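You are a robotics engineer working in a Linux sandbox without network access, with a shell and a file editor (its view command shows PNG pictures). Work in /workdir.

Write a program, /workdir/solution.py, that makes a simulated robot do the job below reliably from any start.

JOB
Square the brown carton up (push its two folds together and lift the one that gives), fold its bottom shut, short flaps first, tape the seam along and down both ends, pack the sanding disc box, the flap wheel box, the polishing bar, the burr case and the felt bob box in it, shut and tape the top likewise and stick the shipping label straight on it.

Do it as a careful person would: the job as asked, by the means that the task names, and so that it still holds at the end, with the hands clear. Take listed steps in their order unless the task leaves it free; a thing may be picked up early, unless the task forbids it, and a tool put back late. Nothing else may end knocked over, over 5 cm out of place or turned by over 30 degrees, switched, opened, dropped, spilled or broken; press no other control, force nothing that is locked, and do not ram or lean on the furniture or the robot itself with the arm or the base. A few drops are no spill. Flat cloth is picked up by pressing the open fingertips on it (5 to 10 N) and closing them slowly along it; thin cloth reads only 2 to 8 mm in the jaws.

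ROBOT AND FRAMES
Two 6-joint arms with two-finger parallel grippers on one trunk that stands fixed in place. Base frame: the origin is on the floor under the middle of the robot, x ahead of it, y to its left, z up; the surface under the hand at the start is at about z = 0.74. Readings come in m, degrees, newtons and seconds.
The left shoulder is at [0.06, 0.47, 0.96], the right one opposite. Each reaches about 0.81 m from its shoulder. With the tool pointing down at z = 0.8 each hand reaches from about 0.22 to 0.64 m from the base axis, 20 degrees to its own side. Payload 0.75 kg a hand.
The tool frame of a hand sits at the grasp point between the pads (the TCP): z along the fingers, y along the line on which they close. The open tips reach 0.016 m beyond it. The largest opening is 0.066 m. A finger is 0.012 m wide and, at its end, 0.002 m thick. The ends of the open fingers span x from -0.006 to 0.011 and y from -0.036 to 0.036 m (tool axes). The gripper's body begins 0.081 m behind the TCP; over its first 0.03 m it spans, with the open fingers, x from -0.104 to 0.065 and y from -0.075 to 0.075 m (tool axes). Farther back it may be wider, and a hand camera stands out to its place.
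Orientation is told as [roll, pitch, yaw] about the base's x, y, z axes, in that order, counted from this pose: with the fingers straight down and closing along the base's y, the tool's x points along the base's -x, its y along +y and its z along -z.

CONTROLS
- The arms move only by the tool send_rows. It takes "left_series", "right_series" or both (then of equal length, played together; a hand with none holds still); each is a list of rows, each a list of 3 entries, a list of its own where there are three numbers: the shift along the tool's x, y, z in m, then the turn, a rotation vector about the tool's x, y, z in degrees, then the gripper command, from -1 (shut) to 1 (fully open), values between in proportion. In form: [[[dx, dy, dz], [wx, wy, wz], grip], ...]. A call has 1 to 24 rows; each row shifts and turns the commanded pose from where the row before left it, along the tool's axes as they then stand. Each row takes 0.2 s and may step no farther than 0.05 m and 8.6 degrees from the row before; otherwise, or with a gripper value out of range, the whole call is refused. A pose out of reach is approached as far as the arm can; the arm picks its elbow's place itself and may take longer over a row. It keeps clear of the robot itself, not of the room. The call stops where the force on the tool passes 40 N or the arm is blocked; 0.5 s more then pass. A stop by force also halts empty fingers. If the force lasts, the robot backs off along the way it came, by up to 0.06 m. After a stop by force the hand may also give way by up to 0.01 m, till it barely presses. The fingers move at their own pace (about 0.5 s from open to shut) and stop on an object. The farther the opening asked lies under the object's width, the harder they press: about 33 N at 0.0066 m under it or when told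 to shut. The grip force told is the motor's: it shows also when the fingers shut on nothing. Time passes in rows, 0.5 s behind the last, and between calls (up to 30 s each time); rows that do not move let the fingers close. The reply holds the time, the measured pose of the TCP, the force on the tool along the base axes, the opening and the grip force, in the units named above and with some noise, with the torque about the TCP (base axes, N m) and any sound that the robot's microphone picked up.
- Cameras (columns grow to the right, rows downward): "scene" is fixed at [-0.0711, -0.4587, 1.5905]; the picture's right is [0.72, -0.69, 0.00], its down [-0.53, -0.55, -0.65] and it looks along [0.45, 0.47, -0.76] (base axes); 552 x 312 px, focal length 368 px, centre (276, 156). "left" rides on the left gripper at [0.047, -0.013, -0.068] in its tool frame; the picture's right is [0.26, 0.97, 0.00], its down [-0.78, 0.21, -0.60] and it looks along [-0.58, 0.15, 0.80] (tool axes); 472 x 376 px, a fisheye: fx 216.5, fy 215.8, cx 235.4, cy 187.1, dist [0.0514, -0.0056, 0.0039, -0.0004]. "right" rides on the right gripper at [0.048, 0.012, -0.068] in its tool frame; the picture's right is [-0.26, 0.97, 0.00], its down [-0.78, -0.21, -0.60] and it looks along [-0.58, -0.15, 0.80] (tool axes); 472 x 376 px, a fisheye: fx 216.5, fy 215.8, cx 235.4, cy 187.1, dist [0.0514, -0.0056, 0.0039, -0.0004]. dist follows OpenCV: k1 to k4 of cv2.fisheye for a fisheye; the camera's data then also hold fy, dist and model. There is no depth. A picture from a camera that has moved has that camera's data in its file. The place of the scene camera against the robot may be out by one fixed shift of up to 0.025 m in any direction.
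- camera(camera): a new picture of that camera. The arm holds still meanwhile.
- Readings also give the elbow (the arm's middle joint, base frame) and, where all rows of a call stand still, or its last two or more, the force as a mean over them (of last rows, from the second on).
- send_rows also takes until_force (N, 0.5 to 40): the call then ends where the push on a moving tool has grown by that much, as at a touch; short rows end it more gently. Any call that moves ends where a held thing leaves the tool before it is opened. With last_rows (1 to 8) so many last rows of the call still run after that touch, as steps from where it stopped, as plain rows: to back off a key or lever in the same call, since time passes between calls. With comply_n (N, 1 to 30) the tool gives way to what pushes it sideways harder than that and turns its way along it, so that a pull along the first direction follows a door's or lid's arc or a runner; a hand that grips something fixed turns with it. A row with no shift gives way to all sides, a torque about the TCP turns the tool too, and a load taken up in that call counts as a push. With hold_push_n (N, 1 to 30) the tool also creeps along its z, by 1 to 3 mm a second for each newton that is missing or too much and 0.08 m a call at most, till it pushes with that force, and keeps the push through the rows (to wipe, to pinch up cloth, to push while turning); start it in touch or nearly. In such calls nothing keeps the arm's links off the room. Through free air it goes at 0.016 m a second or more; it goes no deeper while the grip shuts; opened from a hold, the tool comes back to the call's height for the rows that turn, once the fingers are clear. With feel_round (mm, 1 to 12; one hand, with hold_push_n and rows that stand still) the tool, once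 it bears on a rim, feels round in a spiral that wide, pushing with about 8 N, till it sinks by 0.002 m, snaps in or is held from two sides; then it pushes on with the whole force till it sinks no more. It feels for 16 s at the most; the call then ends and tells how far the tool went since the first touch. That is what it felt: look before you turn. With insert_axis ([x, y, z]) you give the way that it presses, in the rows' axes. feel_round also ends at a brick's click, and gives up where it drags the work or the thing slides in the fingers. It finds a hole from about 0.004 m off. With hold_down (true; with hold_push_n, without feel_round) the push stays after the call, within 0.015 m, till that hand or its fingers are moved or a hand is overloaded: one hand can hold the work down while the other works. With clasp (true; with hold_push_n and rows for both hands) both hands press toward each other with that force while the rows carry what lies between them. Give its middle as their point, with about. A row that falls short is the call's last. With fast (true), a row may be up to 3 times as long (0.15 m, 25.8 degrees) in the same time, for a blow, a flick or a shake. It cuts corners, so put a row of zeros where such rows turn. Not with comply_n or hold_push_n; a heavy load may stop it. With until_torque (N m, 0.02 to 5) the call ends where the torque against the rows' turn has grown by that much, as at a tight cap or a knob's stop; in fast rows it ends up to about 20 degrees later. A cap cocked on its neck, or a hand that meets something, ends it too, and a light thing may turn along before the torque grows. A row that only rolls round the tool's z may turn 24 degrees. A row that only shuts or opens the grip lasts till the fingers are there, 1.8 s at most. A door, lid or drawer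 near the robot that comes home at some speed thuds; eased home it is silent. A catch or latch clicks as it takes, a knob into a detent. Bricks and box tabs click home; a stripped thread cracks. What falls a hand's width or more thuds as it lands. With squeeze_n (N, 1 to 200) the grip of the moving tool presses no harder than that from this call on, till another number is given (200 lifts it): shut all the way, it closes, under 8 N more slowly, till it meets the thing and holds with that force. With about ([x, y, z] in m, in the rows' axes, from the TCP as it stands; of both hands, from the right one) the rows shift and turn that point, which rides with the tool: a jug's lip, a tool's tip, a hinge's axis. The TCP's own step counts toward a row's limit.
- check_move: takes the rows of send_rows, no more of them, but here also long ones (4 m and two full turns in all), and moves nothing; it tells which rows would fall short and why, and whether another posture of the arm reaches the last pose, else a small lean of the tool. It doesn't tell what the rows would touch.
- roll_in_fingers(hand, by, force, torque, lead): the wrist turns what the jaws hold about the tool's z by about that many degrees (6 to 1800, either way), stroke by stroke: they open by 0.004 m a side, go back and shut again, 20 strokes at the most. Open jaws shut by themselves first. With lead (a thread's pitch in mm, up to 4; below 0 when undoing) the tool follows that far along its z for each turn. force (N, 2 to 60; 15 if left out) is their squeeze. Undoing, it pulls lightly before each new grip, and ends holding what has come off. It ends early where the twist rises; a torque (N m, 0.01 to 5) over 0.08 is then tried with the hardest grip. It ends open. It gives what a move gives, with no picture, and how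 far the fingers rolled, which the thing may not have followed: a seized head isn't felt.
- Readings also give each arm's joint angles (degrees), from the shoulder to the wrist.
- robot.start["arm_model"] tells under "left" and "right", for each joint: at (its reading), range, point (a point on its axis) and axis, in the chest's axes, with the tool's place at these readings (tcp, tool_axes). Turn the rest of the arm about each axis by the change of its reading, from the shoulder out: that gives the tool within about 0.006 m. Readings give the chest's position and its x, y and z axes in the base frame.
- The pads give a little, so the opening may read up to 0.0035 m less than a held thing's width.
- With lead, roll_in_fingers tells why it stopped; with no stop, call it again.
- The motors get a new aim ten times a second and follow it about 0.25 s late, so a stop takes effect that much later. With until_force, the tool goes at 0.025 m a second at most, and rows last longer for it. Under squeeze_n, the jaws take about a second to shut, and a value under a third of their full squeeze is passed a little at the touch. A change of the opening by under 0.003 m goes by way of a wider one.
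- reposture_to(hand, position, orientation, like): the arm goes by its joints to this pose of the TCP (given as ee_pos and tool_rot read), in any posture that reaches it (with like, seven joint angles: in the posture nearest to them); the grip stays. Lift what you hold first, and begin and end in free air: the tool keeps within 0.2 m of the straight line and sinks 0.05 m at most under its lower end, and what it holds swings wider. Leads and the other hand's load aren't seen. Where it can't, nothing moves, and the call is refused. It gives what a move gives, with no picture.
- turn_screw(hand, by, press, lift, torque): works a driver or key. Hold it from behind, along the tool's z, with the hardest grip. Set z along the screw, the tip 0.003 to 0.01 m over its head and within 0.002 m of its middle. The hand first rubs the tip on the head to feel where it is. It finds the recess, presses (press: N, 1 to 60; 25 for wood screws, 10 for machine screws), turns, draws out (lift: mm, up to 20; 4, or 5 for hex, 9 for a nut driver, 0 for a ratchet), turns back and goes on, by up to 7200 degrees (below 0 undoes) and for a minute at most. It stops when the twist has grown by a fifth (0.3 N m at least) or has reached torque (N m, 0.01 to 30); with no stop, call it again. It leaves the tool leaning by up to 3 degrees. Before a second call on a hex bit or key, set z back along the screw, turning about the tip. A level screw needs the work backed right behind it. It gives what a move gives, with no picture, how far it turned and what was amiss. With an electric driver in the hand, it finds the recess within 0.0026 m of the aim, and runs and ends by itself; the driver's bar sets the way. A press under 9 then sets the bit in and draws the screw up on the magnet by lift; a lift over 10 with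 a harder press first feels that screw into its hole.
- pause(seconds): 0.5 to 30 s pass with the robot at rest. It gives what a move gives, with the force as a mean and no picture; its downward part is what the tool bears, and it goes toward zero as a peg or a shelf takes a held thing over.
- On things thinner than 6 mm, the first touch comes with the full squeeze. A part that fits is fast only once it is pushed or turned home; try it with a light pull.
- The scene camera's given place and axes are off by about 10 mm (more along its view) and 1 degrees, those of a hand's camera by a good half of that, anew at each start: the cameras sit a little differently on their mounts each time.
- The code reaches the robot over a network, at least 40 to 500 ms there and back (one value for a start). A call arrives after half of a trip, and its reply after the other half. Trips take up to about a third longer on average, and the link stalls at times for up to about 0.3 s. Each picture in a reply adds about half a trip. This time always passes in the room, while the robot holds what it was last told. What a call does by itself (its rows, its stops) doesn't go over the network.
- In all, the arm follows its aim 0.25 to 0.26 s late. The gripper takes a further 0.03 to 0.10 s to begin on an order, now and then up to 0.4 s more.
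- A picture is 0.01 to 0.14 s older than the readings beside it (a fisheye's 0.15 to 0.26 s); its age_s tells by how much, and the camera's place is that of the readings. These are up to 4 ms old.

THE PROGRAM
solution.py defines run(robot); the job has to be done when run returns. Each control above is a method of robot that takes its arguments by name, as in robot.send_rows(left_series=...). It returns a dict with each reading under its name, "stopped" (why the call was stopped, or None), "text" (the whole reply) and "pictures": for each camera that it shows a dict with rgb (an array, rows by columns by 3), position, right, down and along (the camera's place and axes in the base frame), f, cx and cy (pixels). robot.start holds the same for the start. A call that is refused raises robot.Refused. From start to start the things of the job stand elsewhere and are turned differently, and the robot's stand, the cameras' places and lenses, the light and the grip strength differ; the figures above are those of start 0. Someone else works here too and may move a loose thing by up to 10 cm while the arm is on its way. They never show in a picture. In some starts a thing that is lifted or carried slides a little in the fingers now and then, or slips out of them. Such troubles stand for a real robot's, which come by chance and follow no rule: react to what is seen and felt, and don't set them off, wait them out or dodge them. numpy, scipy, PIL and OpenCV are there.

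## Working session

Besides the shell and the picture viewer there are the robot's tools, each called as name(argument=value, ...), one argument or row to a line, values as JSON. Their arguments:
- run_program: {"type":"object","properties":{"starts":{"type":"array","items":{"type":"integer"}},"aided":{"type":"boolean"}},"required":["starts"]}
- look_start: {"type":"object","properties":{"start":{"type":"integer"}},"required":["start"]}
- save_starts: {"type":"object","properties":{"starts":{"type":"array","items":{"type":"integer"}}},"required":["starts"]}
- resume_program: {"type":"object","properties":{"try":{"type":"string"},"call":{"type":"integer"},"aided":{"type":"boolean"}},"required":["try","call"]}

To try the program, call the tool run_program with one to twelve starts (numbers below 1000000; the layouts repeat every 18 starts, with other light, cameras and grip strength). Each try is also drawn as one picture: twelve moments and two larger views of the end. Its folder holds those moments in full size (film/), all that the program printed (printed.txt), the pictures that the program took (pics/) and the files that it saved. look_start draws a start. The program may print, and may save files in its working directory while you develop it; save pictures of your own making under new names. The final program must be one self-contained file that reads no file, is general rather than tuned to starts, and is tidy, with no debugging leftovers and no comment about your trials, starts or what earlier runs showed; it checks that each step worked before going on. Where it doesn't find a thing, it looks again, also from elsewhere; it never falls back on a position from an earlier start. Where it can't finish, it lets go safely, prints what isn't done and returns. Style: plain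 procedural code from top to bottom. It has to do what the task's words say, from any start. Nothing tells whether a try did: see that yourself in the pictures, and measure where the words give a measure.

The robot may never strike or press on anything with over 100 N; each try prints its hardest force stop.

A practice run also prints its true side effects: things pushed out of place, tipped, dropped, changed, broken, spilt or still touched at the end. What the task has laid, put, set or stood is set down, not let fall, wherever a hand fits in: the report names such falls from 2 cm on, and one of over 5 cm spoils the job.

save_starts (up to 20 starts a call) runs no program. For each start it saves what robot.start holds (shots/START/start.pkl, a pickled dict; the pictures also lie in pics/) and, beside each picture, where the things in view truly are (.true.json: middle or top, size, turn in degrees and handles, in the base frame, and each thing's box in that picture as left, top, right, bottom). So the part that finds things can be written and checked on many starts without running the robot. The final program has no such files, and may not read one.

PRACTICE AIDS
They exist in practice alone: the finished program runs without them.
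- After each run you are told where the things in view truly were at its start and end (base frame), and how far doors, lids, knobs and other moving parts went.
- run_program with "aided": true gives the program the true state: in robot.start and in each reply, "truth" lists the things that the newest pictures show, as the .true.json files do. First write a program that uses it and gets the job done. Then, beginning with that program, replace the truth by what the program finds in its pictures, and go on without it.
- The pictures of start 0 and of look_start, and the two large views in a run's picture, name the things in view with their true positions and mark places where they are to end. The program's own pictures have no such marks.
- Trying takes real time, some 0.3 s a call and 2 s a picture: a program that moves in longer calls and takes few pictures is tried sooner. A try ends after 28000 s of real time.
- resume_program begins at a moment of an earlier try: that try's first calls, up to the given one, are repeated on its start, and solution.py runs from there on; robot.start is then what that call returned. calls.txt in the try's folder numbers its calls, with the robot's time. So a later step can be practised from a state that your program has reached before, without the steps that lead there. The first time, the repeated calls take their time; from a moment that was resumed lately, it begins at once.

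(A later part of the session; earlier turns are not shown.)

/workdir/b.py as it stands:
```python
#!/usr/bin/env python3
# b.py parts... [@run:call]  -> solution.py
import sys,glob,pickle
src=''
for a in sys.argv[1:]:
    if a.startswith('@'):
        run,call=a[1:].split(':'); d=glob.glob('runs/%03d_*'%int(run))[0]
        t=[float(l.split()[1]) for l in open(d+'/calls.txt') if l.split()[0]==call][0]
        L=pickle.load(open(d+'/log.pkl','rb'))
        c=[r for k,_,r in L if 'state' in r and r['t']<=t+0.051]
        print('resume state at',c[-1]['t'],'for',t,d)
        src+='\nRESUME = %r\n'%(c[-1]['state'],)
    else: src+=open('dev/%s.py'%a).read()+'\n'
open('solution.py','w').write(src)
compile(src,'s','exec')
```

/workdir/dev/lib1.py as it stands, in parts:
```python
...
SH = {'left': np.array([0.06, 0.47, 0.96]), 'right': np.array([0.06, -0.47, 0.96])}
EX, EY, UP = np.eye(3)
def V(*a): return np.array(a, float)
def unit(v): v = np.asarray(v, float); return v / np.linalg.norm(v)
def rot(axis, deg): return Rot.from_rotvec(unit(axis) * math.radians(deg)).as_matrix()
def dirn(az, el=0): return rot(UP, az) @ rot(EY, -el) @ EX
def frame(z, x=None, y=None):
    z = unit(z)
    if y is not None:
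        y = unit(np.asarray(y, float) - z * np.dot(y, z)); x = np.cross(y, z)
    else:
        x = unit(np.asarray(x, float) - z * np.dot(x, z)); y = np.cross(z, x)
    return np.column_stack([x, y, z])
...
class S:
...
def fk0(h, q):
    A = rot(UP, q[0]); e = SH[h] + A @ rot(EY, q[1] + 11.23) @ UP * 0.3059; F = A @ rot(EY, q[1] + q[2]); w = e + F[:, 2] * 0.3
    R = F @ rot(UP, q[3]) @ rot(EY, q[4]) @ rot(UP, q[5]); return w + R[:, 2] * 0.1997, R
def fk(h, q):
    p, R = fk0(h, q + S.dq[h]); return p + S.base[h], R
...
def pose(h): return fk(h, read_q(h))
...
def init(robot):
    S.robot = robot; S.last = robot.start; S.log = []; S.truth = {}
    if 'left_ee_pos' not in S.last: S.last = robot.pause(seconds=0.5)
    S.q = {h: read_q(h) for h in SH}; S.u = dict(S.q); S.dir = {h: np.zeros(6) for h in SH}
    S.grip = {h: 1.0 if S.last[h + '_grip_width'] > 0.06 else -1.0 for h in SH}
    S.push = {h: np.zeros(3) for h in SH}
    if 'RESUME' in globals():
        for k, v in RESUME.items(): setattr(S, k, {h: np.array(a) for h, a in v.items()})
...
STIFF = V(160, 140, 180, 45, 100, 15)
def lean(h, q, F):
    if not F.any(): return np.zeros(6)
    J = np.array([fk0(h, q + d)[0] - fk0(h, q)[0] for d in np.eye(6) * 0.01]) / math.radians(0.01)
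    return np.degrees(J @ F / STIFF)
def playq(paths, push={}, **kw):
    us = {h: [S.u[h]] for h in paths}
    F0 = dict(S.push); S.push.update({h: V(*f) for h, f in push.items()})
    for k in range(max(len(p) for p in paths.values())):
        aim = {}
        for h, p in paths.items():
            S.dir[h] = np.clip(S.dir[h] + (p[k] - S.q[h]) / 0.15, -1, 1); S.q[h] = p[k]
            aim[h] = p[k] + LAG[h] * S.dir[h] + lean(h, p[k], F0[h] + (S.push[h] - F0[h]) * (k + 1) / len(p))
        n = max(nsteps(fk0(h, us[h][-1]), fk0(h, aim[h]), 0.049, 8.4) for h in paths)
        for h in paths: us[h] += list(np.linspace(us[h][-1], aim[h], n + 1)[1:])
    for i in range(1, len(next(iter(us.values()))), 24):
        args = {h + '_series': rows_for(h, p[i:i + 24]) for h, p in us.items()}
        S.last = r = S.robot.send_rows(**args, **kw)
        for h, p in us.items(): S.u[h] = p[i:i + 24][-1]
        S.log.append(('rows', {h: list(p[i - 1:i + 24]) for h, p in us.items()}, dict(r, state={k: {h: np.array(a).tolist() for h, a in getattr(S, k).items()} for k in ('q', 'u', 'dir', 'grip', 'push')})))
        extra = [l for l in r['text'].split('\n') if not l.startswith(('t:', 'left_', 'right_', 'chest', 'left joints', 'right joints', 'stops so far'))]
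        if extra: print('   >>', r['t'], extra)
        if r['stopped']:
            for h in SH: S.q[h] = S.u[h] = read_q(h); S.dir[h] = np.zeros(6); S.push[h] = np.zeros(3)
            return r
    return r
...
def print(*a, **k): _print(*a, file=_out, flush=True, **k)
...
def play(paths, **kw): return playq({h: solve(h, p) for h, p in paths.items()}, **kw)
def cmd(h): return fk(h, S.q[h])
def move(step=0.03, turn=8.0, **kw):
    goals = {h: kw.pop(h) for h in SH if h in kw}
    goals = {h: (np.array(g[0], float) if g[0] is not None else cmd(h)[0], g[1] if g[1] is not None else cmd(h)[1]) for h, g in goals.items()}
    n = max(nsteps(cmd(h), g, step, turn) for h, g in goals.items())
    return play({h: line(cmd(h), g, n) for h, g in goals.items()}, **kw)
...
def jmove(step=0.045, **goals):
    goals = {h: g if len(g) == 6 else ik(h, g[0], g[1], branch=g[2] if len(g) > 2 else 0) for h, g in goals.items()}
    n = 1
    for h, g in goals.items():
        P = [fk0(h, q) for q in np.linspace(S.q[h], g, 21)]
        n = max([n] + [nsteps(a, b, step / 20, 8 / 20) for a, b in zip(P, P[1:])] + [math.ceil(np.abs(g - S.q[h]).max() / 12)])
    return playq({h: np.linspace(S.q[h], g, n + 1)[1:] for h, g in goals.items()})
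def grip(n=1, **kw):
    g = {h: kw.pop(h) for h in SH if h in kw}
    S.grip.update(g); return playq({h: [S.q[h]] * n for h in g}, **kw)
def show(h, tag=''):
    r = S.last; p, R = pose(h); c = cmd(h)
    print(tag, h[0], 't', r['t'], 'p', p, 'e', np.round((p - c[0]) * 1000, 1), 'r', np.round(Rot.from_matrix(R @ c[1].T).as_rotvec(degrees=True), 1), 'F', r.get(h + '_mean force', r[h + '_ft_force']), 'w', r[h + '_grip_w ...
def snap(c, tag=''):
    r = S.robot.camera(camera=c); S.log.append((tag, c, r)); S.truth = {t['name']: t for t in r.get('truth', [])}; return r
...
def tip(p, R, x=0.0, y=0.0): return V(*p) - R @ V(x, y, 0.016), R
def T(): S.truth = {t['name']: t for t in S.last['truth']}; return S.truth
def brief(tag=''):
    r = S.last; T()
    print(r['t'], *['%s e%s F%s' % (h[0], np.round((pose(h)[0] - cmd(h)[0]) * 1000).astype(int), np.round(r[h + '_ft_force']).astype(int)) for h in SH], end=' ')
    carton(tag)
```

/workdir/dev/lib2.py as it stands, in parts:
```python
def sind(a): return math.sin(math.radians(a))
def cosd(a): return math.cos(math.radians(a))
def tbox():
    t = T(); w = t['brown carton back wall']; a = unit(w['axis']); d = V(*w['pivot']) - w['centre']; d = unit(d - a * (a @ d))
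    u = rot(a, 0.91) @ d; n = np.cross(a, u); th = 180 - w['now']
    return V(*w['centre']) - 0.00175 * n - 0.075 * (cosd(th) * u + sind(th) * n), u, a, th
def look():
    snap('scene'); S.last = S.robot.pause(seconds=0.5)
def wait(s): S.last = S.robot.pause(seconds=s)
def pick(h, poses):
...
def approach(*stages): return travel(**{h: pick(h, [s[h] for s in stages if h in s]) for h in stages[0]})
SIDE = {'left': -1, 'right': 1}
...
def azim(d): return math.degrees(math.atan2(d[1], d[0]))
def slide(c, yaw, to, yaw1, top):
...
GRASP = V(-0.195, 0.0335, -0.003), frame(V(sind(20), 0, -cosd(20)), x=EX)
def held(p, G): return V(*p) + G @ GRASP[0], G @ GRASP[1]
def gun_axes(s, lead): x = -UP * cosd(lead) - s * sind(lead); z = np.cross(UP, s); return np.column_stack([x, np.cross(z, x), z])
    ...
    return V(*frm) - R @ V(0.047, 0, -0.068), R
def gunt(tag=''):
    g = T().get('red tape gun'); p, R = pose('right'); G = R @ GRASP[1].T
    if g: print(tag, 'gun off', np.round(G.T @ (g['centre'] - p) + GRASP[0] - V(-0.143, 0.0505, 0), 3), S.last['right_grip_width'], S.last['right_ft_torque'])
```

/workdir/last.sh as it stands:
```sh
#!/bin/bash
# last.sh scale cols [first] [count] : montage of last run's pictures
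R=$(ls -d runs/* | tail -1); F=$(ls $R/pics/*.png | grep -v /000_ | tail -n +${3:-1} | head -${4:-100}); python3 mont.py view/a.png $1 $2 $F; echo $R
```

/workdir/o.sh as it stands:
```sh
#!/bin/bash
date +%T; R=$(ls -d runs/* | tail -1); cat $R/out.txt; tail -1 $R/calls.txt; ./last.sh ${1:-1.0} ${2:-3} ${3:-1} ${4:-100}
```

View /workdir/view/a.png

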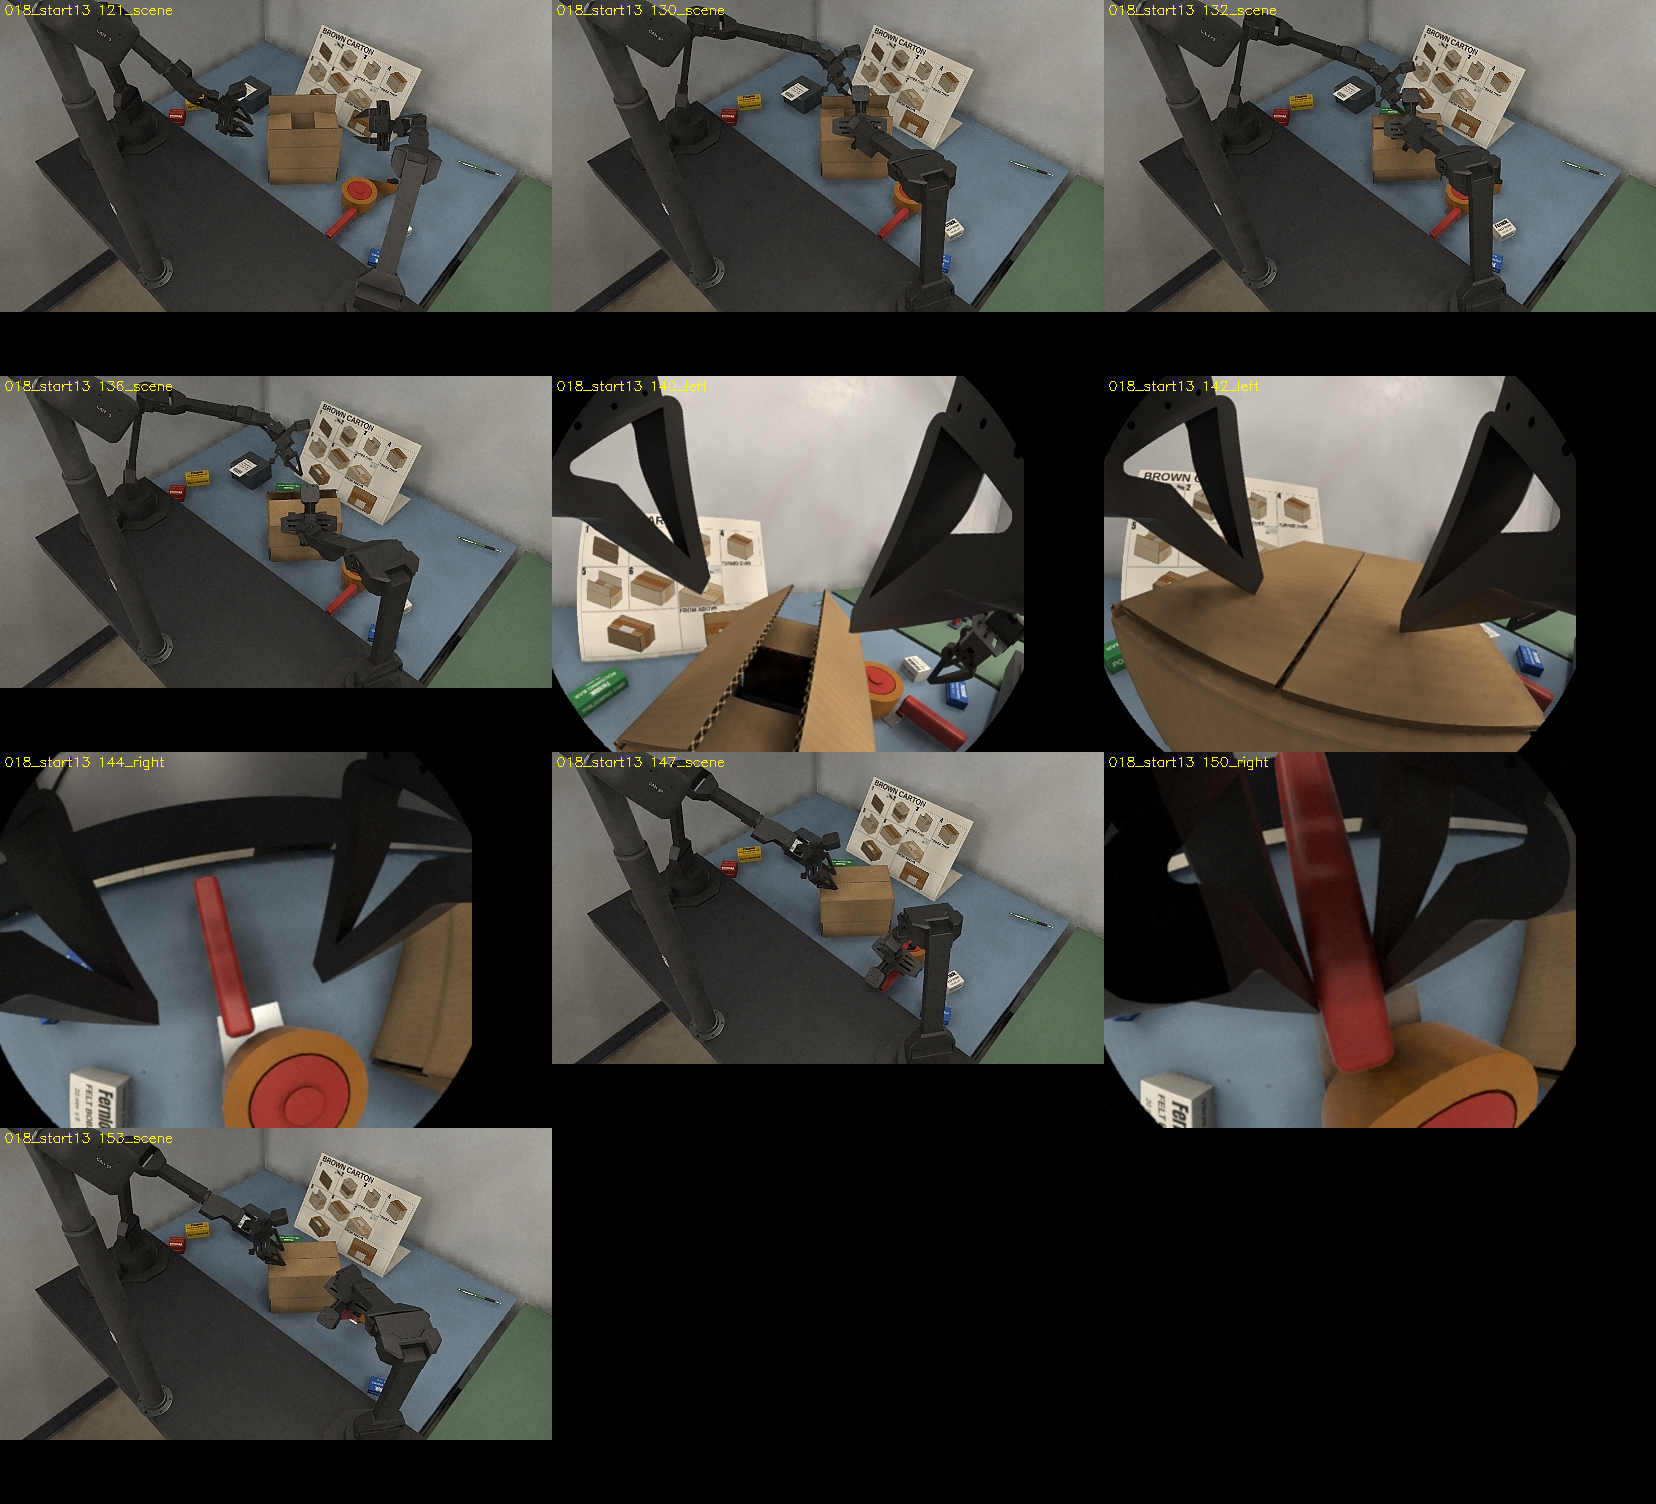

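```bash
cd /workdir
grep -n " 250\.\| 251\." runs/018*/calls.txt
sed -i 's/^GRASP = .*/GRASP = V(-0.192, 0.0335, -0.006), frame(V(0, 0, -1), x=EX)/' dev/lib2.py
cat > dev/e10.py <<'EOF'
def main():
    c, u = V(0.387, 0.019, 0.864), dirn(-44); v = np.cross(UP, u)
    roller = V(0.506, -0.2655, 0.770); G = np.eye(3)
    move(right=held(roller + UP * 0.06, G))
    move(right=held(roller, G), step=0.015); grip(right=-1, n=3); look(); gunt(); snap('right')
    move(right=held(roller + UP * 0.05, G), step=0.007); gunt(); show('right'); snap('right')
    def at(a, z, lead): return held(c + u * a + UP * z, gun_axes(-u, lead))
    move(right=held(roller + UP * 0.2, rot(EX, 80) @ G), step=0.03); gunt()
    move(right=at(0.17, 0.02, -45)); gunt(); show('right'); snap('scene')
    move(right=at(0.1275, 0.01, -45), step=0.01); gunt(); show('right')
    move(right=at(0.1225, 0.01, -45), step=0.002, push={'right': -3 * u}); gunt(); show('right'); brief()
    move(right=at(0.1225, 0.05, -40), step=0.005); gunt(); show('right'); snap('scene')
    play({'right': [at(0.1135 + 0.009 * cosd(k), 0.052 + 0.009 * sind(k), -40 + k * 40 / 90) for k in range(15, 91, 15)]}, push={'right': -4 * UP}); gunt(); show('right'); snap('left')
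    move(right=at(0.04, 0.061, 0), step=0.006); gunt(); show('right'); brief(); snap('left'); snap('scene')
    print(S.log[-1][2]['truth'])
EOF
./b.py lib1 lib2 e10 @18:110; ./dry.py 18:110 | cut -c1-200 | grep -v "gun off"
```

```text
110:110 250.0 s send_rows
111:111 250.3 s camera
112:112 250.8 s camera
resume state at 250.0 for 250.0 runs/018_start13
 r t 7.9 p [ 0.314 -0.232  0.814] e [0. 0. 0.] r [0. 0. 0.] F [0.2, 0.2, 1.0] w 0.066 0.0 q [  44   17  119   -3   46 -134]
Traceback (most recent call last):
  File "/workdir/solution.py", line 134, in run
    try: main()
         ~~~~^^
  File "/workdir/solution.py", line 257, in main
    move(right=held(roller + UP * 0.2, rot(EX, 80) @ G), step=0.03); gunt()
    ~~~~^^^^^^^^^^^^^^^^^^^^^^^^^^^^^^^^^^^^^^^^^^^^^^^^^^^^^^^^^^^
  File "/workdir/solution.py", line 112, in move
    return play({h: line(cmd(h), g, n) for h, g in goals.items()}, **kw)
  File "/workdir/solution.py", line 106, in play
    def play(paths, **kw): return playq({h: solve(h, p) for h, p in paths.items()}, **kw)
                                            ~~~~~^^^^^^
  File "/workdir/solution.py", line 104, in solve
    q = ik(h, p, R, q); out.append(q)
  File "/workdir/solution.py", line 44, in ik
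    if (q < QLO).any() or (q > QHI).any(): raise RuntimeError('limit %s %s %s' % (h, p, q))
                                           ^^^^^^^^^^^^^^^^^^^^^^^^^^^^^^^^^^^^^^^^^^^^^^^^
RuntimeError: limit right [ 0.314  -0.2407  0.8892] [ 27.3787   0.2607 131.289   40.7382  43.3957 177.9275]

 time 7.9
```

```bash
cd /workdir && python3 - <<'EOF'
s=open('dev/e10.py').read()
s=s.replace("""move(right=held(roller + UP * 0.2, rot(EX, 80) @ G), step=0.03); gunt()
    move(right=at(0.17, 0.02, -45));""","""move(right=held(roller + UP * 0.2, G), step=0.015); gunt(); wait(2); gunt()
    jmove(right=pick('right', [at(0.19, 0.06, -45), at(0.1225, 0.01, -45), at(0.1, 0.06, 0), at(-0.11, 0.06, 50), at(-0.125, 0, 50)]), step=0.03); gunt(); snap('right')
    move(right=at(0.17, 0.02, -45));""")
open('dev/e10.py','w').write(s)
EOF
./b.py lib1 lib2 e10 @18:110; ./dry.py 18:110 | cut -c1-200 | grep -v "gun off"
```

```text
resume state at 250.0 for 250.0 runs/018_start13
  12 103 -18 -24  16]
 r t 34.8 p [ 0.444  -0.0277  1.117 ] e [0. 0. 0.] r [0. 0. 0.] F [0.2, 0.2, 1.0] w 0.066 0.0 q [ 52  12 103   9 -23  -9]
[{'name': 'brown carton', 'centre': [0.334, -0.036, 0.864], 'size': [0.22, 0.096, 0.004], 'yaw': -44.0, 'tilt': 90, 'foot_top_z': [0.816, 0.912]}, {'name': 'sanding disc box', 'centre': [0.244, 0.519,
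 time 34.8
```

resume_program(
  try="018_start13",
  call=110,
  aided=true,
)

```text
start 13: the program ran to its end; ended at 291 s after 24 calls; force stops 0; side effects: to carton back bottom is still touched; to carton front bottom is still touched; to gun is still touched; picture: runs/019_start13/film.png
truly, at the start (base frame, m): brown carton middle [0.345, 0.15, 0.742], turned -90.0 degrees; sanding disc box middle [0.244, 0.519, 0.759], turned 133.0 degrees; brown carton inside top [0.303, 0.15, 0.818], turned -90.0 degrees; flap wheel box middle [0.354, 0.532, 0.758], turned -36.0 degrees; polishing bar middle [0.556, 0.234, 0.753], turned 130.0 degrees; burr case middle [0.271, -0.387, 0.751], turned 114.0 degrees; felt bob box middle [0.384, -0.366, 0.757], turned -19.0 degrees; shipping label middle [0.473, 0.395, 0.815], turned -90.0 degrees; brown carton back wall middle [0.345, 0.0, 0.751], turned to 178.0 degrees (shut 90.0, open 0.0); brown carton back top flap middle [0.431, 0.0, 0.751], turned to 0.0 degrees (shut 90.0, open 0.0); brown carton back bottom flap middle [0.259, 0.0, 0.751], turned to 0.0 degrees (shut 90.0, open 0.0); brown carton front top flap middle [0.431, 0.15, 0.742], turned to 0.0 degrees (shut 90.0, open 0.0); brown carton left wall middle [0.345, 0.185, 0.748], turned to 2.0 degrees (shut 90.0, open 0.0); brown carton front bottom flap middle [0.259, 0.15, 0.742], turned to 0.0 degrees (shut 90.0, open 0.0); brown carton left top flap middle [0.428, 0.185, 0.748], turned to 0.0 degrees (shut 90.0, open 0.0); red tape gun middle [0.363, -0.215, 0.769], turned 0.0 degrees
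truly, at the end (base frame, m): brown carton middle [0.334, -0.037, 0.864], turned -44.0 degrees; sanding disc box middle [0.244, 0.519, 0.759], turned 133.0 degrees; brown carton inside top [0.387, 0.018, 0.906], turned -44.0 degrees; flap wheel box middle [0.354, 0.532, 0.758], turned -36.0 degrees; polishing bar middle [0.548, 0.239, 0.753], turned 131.0 degrees; burr case middle [0.271, -0.387, 0.751], turned 114.0 degrees; felt bob box middle [0.384, -0.366, 0.757], turned -19.0 degrees; shipping label middle [0.473, 0.395, 0.815], turned -90.0 degrees; brown carton left bottom flap middle [0.334, 0.069, 0.908], turned to 90.0 degrees (shut 90.0, open 0.0); brown carton back bottom flap middle [0.414, 0.046, 0.912], turned to 90.3 degrees (shut 90.0, open 0.0); brown carton left wall middle [0.306, 0.096, 0.864], turned to 90.0 degrees (shut 90.0, open 0.0); brown carton front bottom flap middle [0.36, -0.01, 0.912], turned to 90.3 degrees (shut 90.0, open 0.0); red tape gun middle [0.476, -0.012, 1.033], turned 45.0 degrees; brown carton back wall middle [0.44, 0.074, 0.864], turned to 90.0 degrees (shut 90.0, open 0.0); brown carton left top flap middle [0.306, 0.096, 0.781], turned to -0.1 degrees (shut 90.0, open 0.0); brown carton front top flap middle [0.335, -0.036, 0.778], turned to 2.3 degrees (shut 90.0, open 0.0)
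truly, parts that move: brown carton back wall turns from 90 (shut) to 0 (open) degrees: 178 at the start, 89.9 to 178 on the way, 90 at the end; brown carton back top flap turns from 90 (shut) to 0 (open) degrees: 0 at the start, 0 to 16.1 on the way, 3.3 at the end; brown carton back bottom flap turns from 90 (shut) to 0 (open) degrees: 0 at the start, -1.2 to 90.3 on the way, 90.3 at the end; brown carton front top flap turns from 90 (shut) to 0 (open) degrees: 0 at the start, -3.4 to 13.5 on the way, 2.3 at the end; brown carton left wall turns from 90 (shut) to 0 (open) degrees: 2 at the start, 2 to 90.1 on the way, 90 at the end; brown carton front bottom flap turns from 90 (shut) to 0 (open) degrees: 0 at the start, -0.6 to 90.3 on the way, 90.3 at the end; brown carton left top flap turns from 90 (shut) to 0 (open) degrees: 0 at the start, -0.1 to 0 on the way, -0.1 at the end; brown carton left bottom flap turns from 90 (shut) to 0 (open) degrees: 81.3 at the start, 81.2 to 90 on the way, 90 at the end
```

```bash
cd /workdir && ./o.sh 1 3 3 | cut -c1-250; tail -1 $(ls -d runs/* | tail -1)/out.txt | grep -o "'name': '[^']*'" | tr '\n' ' '
```

```text
23:27:00
 gun off [0.001 0.001 0.002] 0.0218 [0.29, -0.23, -0.04]
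 gun off [ 0.005  0.    -0.012] 0.0218 [-0.07, 0.0, 0.0]
 r t 259.6 p [ 0.3135 -0.2316  0.811 ] e [-0.5  0.4 -3. ] r [0.3 0.2 0.2] F [0.6, 0.2, -7.3] w 0.0218 23.0 q [  44   17  120   -3   45 -135]
 gun off [-0.002  0.001 -0.044] 0.0218 [-0.01, 0.18, -0.02]
 gun off [-0.002  0.001 -0.044] 0.0218 [0.01, 0.18, -0.01]
 gun off [ 0.002 -0.    -0.045] 0.0218 [-0.43, 0.11, -0.27]
 gun off [ 0.001 -0.    -0.045] 0.0218 [-0.42, 0.15, -0.09]
 r t 276.6 p [ 0.6252 -0.2061  0.9788] e [ -2.9  -0.5 -17.3] r [-2.9  1.7  0.6] F [0.3, -1.2, -1.3] w 0.0218 23.6 q [ 17  33  96 -50 -44  82]
 gun off [-0.    -0.001 -0.044] 0.0218 [-0.51, 0.03, -0.24]
 r t 278.9 p [ 0.595  -0.1798  0.9616] e [ -2.6  -3.8 -24.5] r [-3.4  2.  -0. ] F [7.9, 0.5, -7.4] w 0.0218 23.4 q [ 22  32 102 -40 -44  72]
 gun off [ 0.001 -0.    -0.044] 0.0218 [-0.47, 0.07, -0.34]
 r t 280.3 p [ 0.587  -0.1697  0.9613] e [ -7.    2.8 -24.8] r [-3.4  1.8  1. ] F [6.0, 1.2, -8.1] w 0.0218 22.8 q [ 23  32 103 -39 -45  72]
280.3 l e[-1  1 -3] F[-3  5 22] r e[ -7   3 -25] F[ 6  1 -8]  bbf=90 fbf=90 lbf=90 lw=90 rbf=90 [([0.334, -0.037, 0.864], -44.0, 90)]
 gun off [ 0.    -0.001 -0.045] 0.0218 [-0.29, -0.04, -0.02]
 r t 283.3 p [ 0.5818 -0.1598  1.0163] e [ -4.8   5.6 -23.2] r [-3.1  1.2  1. ] F [2.3, -1.8, -7.9] w 0.0218 22.7 q [ 24  25 102 -42 -39  72]
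 gun off [ 0.001 -0.    -0.043] 0.0218 [-0.02, 0.0, -0.03]
 r t 285.7 p [ 0.497  -0.0774  1.0778] e [  0.1   1.4 -39.2] r [-4.1  3.1  0.3] F [7.5, 4.2, -7.0] w 0.0218 22.5 q [ 41  14 104 -19 -22  16]
 gun off [ 0.002  0.    -0.043] 0.0218 [-0.07, 0.14, 0.01]
 r t 289.8 p [ 0.4398 -0.0249  1.085 ] e [ -4.2   2.9 -32. ] r [-3.7  2.4  0.5] F [-3.0, -3.7, -4.0] w 0.0218 23.3 q [ 52  13 104  10 -22 -10]
289.8 l e[-1  1 -3] F[-1  4 21] r e[ -4   3 -32] F[-3 -4 -4]  bbf=90 fbf=90 lbf=90 lw=90 rbf=90 [([0.334, -0.037, 0.864], -44.0, 90)]
[{'name': 'brown carton', 'centre': [0.334, -0.037, 0.864], 'size': [0.22, 0.096, 0.004], 'yaw': -44.0, 'tilt': 90, 'foot_top_z': [0.816, 0.912]}, {'name': 'sanding disc box', 'centre': [0.244, 0.519, 0.759], 'size': [0.056, 0.056, 0.038], 'yaw': 133
134 290.6 s camera
runs/019_start13
'name': 'brown carton' 'name': 'sanding disc box' 'name': 'brown carton inside' 'name': 'flap wheel box' 'name': 'polishing bar' 'name': 'burr case' 'name': 'felt bob box' 'name': 'shipping label' 'name': 'brown carton left bottom flap' 'name': 'brown carton back bottom flap' 'name': 'brown carton left wall' 'name': 'brown carton front bottom flap' 'name': 'red tape gun' 'name': 'brown carton back wall' 'name': 'brown carton left top flap' 'name': 'brown carton front top flap' 
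```

View /workdir/view/a.png

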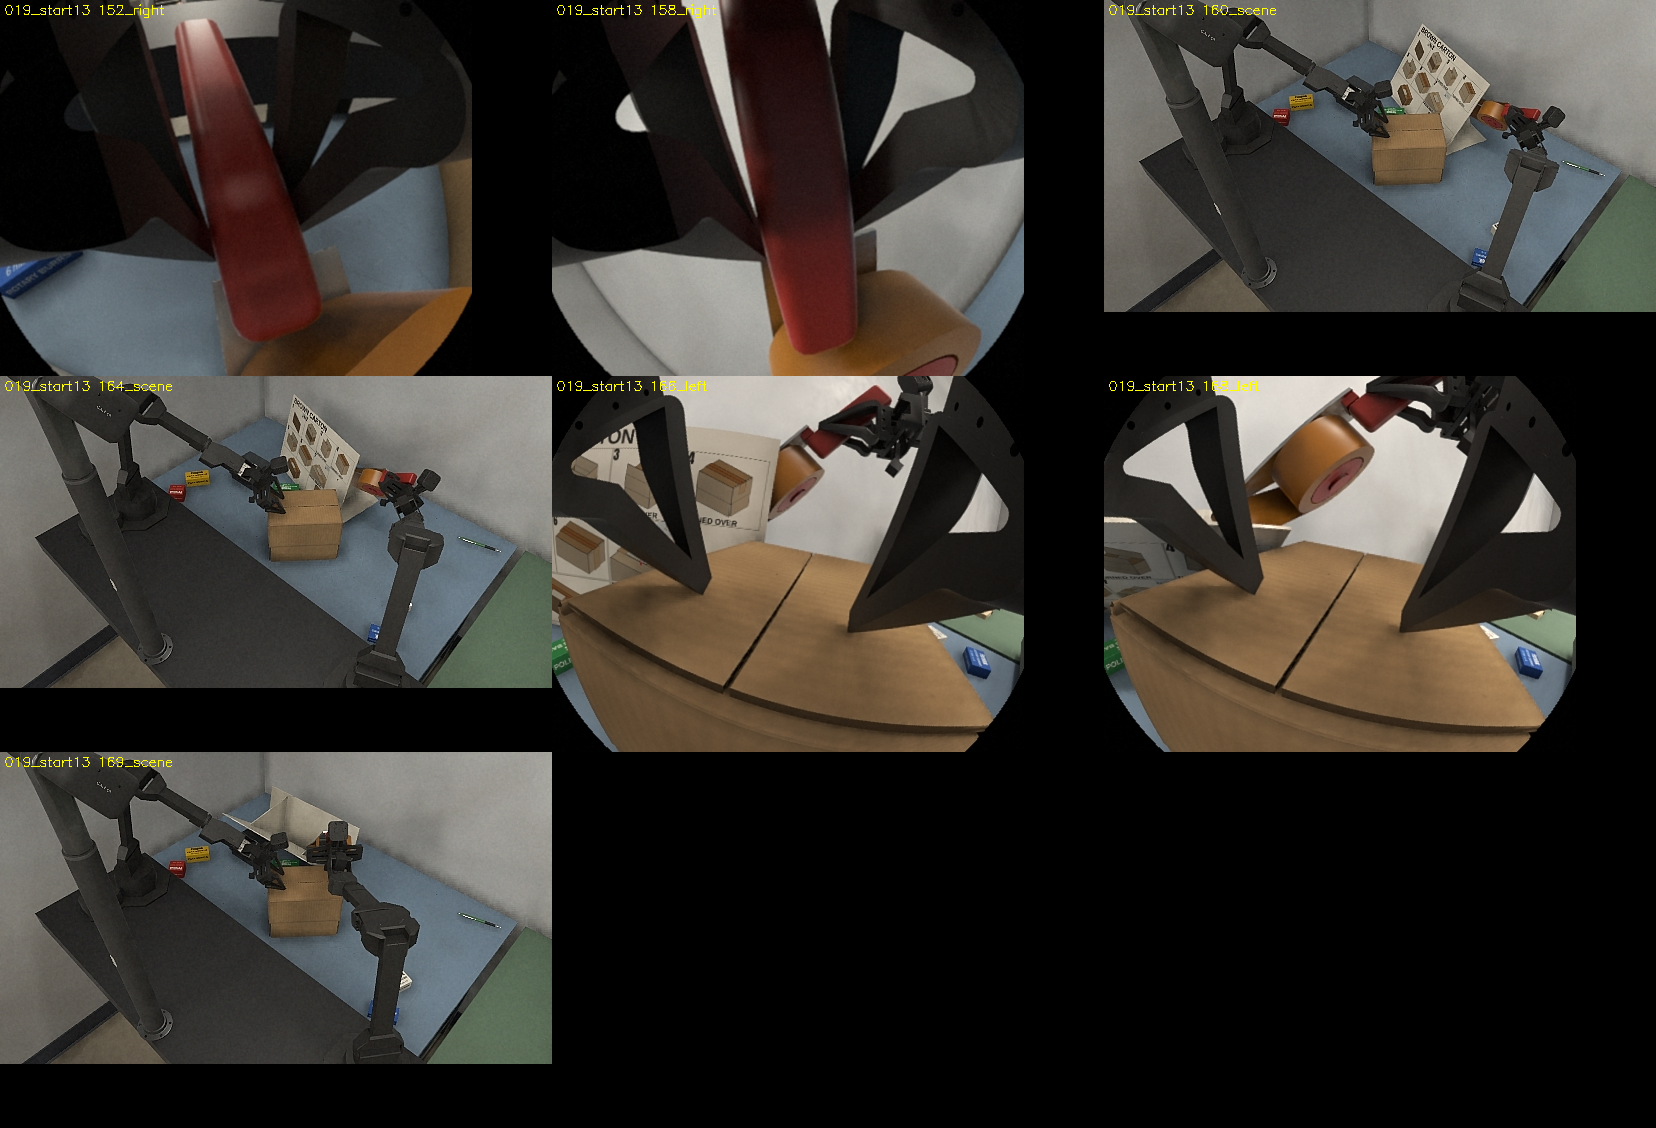

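```bash
cd /workdir && python3 - <<'EOF'
s=open('dev/lib1.py').read()
s=s.replace('''def lean(h, q, F):
    if not F.any(): return np.zeros(6)
    J = np.array([fk0(h, q + d)[0] - fk0(h, q)[0] for d in np.eye(6) * 0.01]) / math.radians(0.01)
    return np.degrees(J @ F / STIFF)''','''def lean1(h, q, F, at):
    if not F.any(): return np.zeros(6)
    P = np.array([p + R @ at for p, R in (fk0(h, q + d) for d in np.eye(7, 6) * 0.01)])
    return np.degrees((P[:6] - P[6]) / math.radians(0.01) @ F / STIFF)
def lean(h, q, F): return lean1(h, q, F, S.at[h]) + lean1(h, q, UP * S.load[h][3], S.load[h][:3])''')
s=s.replace("    if 'RESUME' in globals():","    S.at = {h: np.zeros(3) for h in SH}; S.load = {h: np.zeros(4) for h in SH}; S.gun = {}\n    if 'RESUME' in globals():")
s=s.replace("'grip', 'push')","'grip', 'push', 'at', 'load', 'gun')")
open('dev/lib1.py','w').write(s)
s=open('dev/lib2.py').read()
s=s.replace("def held(p, G): return V(*p) + G @ GRASP[0], G @ GRASP[1]","def held(p, G): return V(*p) + G @ S.gun.get('p', GRASP[0]), G @ S.gun.get('R', GRASP[1])")
s=s[:s.index('def gunt')]+'''def gunt(tag='', use=False):
    g = T().get('red tape gun'); p, R = pose('right')
    if 'MOCK' in globals(): c, d = V(0.05, -0.017, 0.039), V(0.093 * cosd(50), -0.017, 0.093 * sind(50))
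    elif not g: return
    else: c = R.T @ (g['centre'] - p); d = R.T @ (V(*g['centre']) - g['handles'][0])
    tilt = math.degrees(math.atan2(d[2], d[0])); M = frame(V(sind(tilt), 0, -cosd(tilt)), y=-EY); t = V(-0.143, 0.0505, 0) - M @ c
    if use: S.gun = dict(p=t, R=M); S.at['right'] = -M.T @ t; S.load['right'] = np.r_[M.T @ (V(-0.12, 0.05, 0) - t), 4.5]
    if 'MOCK' not in globals(): print(S.last['t'], tag, 'tilt %.1f swing %.1f' % (tilt, math.degrees(math.asin(unit(d)[1])) + 10.4), t.round(3), S.last['right_grip_width'], 'e', np.round((p - cmd('right')[0]) * 1000), 'F', S.last['right_ft_force'])
'''
open('dev/lib2.py','w').write(s)
EOF
cat > dev/e9.py <<'EOF'
def boxnow(c0, yaw):
    look(); c, u, a, th = tbox()
    if 'MOCK' in globals(): c, u = c0, dirn(yaw)
    u = unit(u * [1, 1, 0]); print(c, azim(u), th); return c, u, np.cross(UP, u)
def main():
    look(); c, u, a, th = tbox(); C = V(0.35, -0.008, c[2]), -32
    move(**{h: (cmd(h)[0] + s * u * 0.07 + UP * 0.01, None) for h, s in SIDE.items()})
    slide(c, azim(u), *C, 0.124)
    c, u, v = boxnow(*C)
    def flap(s, b, r, off=0.0035): return c + UP * (0.0485 + r * cosd(b) + off * sind(b)) + s * v * (0.075 - r * sind(b) + off * cosd(b))
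    def near(b, dz=0.0):
        R = frame(v * cosd(24) - UP * sind(24), x=-UP); return flap(-1, b, 0.075) + UP * dz - R @ V(0.0125, 0, -0.004), R
    def short(dz): return tip(c - 0.08 * u + 0.015 * v + UP * (0.0475 + dz), frame(u * cosd(42) - UP * sind(42), x=-UP), 0.0085)
    def far(b): return tip(flap(1, b, 0.055), rot(u, -25) @ frame(u * sind(35) - UP * cosd(35), x=-u), 0.0085)
    S.grip.update(left=-1, right=0.4)
    move(right=(cmd('right')[0] + UP * 0.08, None))
    approach(dict(left=(short(0.04)[0] - 0.04 * u, short(0)[1]), right=near(0, 0.05)), dict(left=short(0), right=near(90)))
    move(left=short(0.02), right=near(0, 0.01)); move(left=short(-0.008), right=near(0), step=0.004, push={'right': -6 * UP}); brief()
    for bs in [(4, 8, 12, 16, 20), (24, 28), (32, 36), (40, 45)]:
        play({'right': [near(b) for b in bs]}); brief(bs[-1])
    snap('scene')
    move(left=(short(0.004)[0] - 0.07 * u, None), step=0.01); brief()
    play({'right': [near(b) for b in range(50, 91, 5)]}, push={'right': -10 * UP}); brief(90)
    approach(dict(left=(far(-35)[0] + UP * 0.05, far(0)[1])), dict(left=far(90))); move(left=far(-30))
    for bs in [range(-25, 31, 5), range(35, 61, 5), range(65, 91, 5)]:
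        if bs[0] == 65: move(right=(near(90)[0] - v * 0.03, None), step=0.005, push={'right': -4 * UP})
        play({'left': [far(b) for b in bs]}, push={'left': -5 * (v * cosd(bs[-1]) + UP * sind(bs[-1]))}); brief(bs[-1])
    wait(6); snap('scene')
    move(left=(cmd('left')[0] + UP * 0.11 + v * 0.02, None), right=(cmd('right')[0] + UP * 0.11 - v * 0.07, None), step=0.01, push={h: np.zeros(3) for h in SH}); brief()
    c, u, v = boxnow(*C)
    S.grip.update(left=1, right=1)
    R = frame(u * sind(40) - UP * cosd(40), x=-u)
    roller = V(0.506, -0.2655, 0.770); G = np.eye(3)
    approach(dict(left=tip(c - 0.07 * u + UP * 0.15, R, 0.0085), right=held(roller + UP * 0.1, G)), dict(right=held(roller, G)))
    move(left=tip(c - 0.07 * u + UP * 0.052, R, 0.0085), step=0.007, push={'left': -8 * UP}); brief('hold')
    move(right=held(roller, G), step=0.015); grip(right=-1, n=3); look(); gunt()
    move(right=held(roller + UP * 0.1 + EX * 0.02, G), step=0.01); gunt()
    move(right=held(roller + UP * 0.22 + EX * 0.06, G), step=0.01); gunt(use=True)
    def at(a, z, lead): return held(c + u * a + UP * z, gun_axes(-u, lead))
    q = pick('right', [at(0.16, 0.02, -22), at(0.1225, 0.01, -25), at(0.1, 0.06, 0), at(-0.11, 0.06, 45), at(-0.125, 0, 45)])
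    for k in np.linspace(S.q['right'], q, 6): p, R = fk('right', k); print(p + R @ S.at['right'])
    jmove(right=q, step=0.03); look(); gunt(use=True); snap('left')
EOF
./b.py lib1 lib2 e9 @17:79; ./dry.py 17:79
```

```text
resume state at 182.5 for 183.8 runs/017_start13
pick left [-22.   3. 120. 123. -55. -72.] [-23.   8. 123. 117. -51. -63.] [-82.   8. 122. -97. -51. -63.] [-23.  17. 134. 117. -14.  66.]
pick right [  33.    8.  112. -125.  -47.   89.] [ 45.   6. 135. -29. -23. -32.] [  27.    6.   70. -118.  -76.  -44.] [ 50.  49. 135. -15. -23.  14.]
travel 2 0.005 [0.02 0.02 0.02 0.02]
[ 0.35  -0.008  0.864] -31.999999999999993 89.5
pick left [ -87.    4.  125. -111.  -43.   79.] [ -80.    2.  119. -118.  -41.   94.] [ -80.    2.  116. -118.  -41.   88.] [ -75.   11.  119. -111.  -35.   94.]
pick right [  24.   45.   51. -121.  -90.   34.] [ 59.  -5. 122.  -3.  -1.   2.] [ 59.  -5. 114.  -3. -19.   2.] [ 59.  21. 122.  -3.  -1.   2.]
travel 1 0.003 [ 0.02    0.02    0.02   -0.0054]
pick left [ -84.    3.  126. -110.  -40.   80.] [-42.   7.  99. -22.  35.  -0.] [-55.   7.  99. -22.  18. -13.] [-42.  18. 102. -15.  35.  -0.]
travel 2 -0.045 [0.02 0.02 0.02 0.02]
[ 0.35  -0.008  0.864] -31.999999999999993 89.5
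pick left [-52.  10.  92. -10.  37. -18.] [-73.   7.  96.  35.  49. -52.] [-73.   7.  96.  35.  49. -52.] [-73.   7.  96.  35.  49. -52.]
pick right [ 59.  -8. 128.  -3.  -4.   2.] [  44.   10.  117.   -3.   55. -134.] [  44.   10.  117.   -3.   37. -134.] [  44.   24.  121.   -3.   55. -134.]
travel 2 -0.013 [0.02 0.02 0.02 0.02]
Traceback (most recent call last):
  File "/workdir/solution.py", line 136, in run
    try: main()
         ~~~~^^
  File "/workdir/solution.py", line 296, in main
    q = pick('right', [at(0.16, 0.02, -22), at(0.1225, 0.01, -25), at(0.1, 0.06, 0), at(-0.11, 0.06, 45), at(-0.125, 0, 45)])
  File "/workdir/solution.py", line 168, in pick
    if best is None: raise RuntimeError(errs)
                     ^^^^^^^^^^^^^^^^^^^^^^^^
RuntimeError: ['out of reach right [0.1609 0.1258 1.0927]', 'limit right [ 0.4464 -0.0527  1.1262] [  46.2132   19.3458   60.0072 -177.0769  -61.8635  167.7099]']

 time 89.7
```

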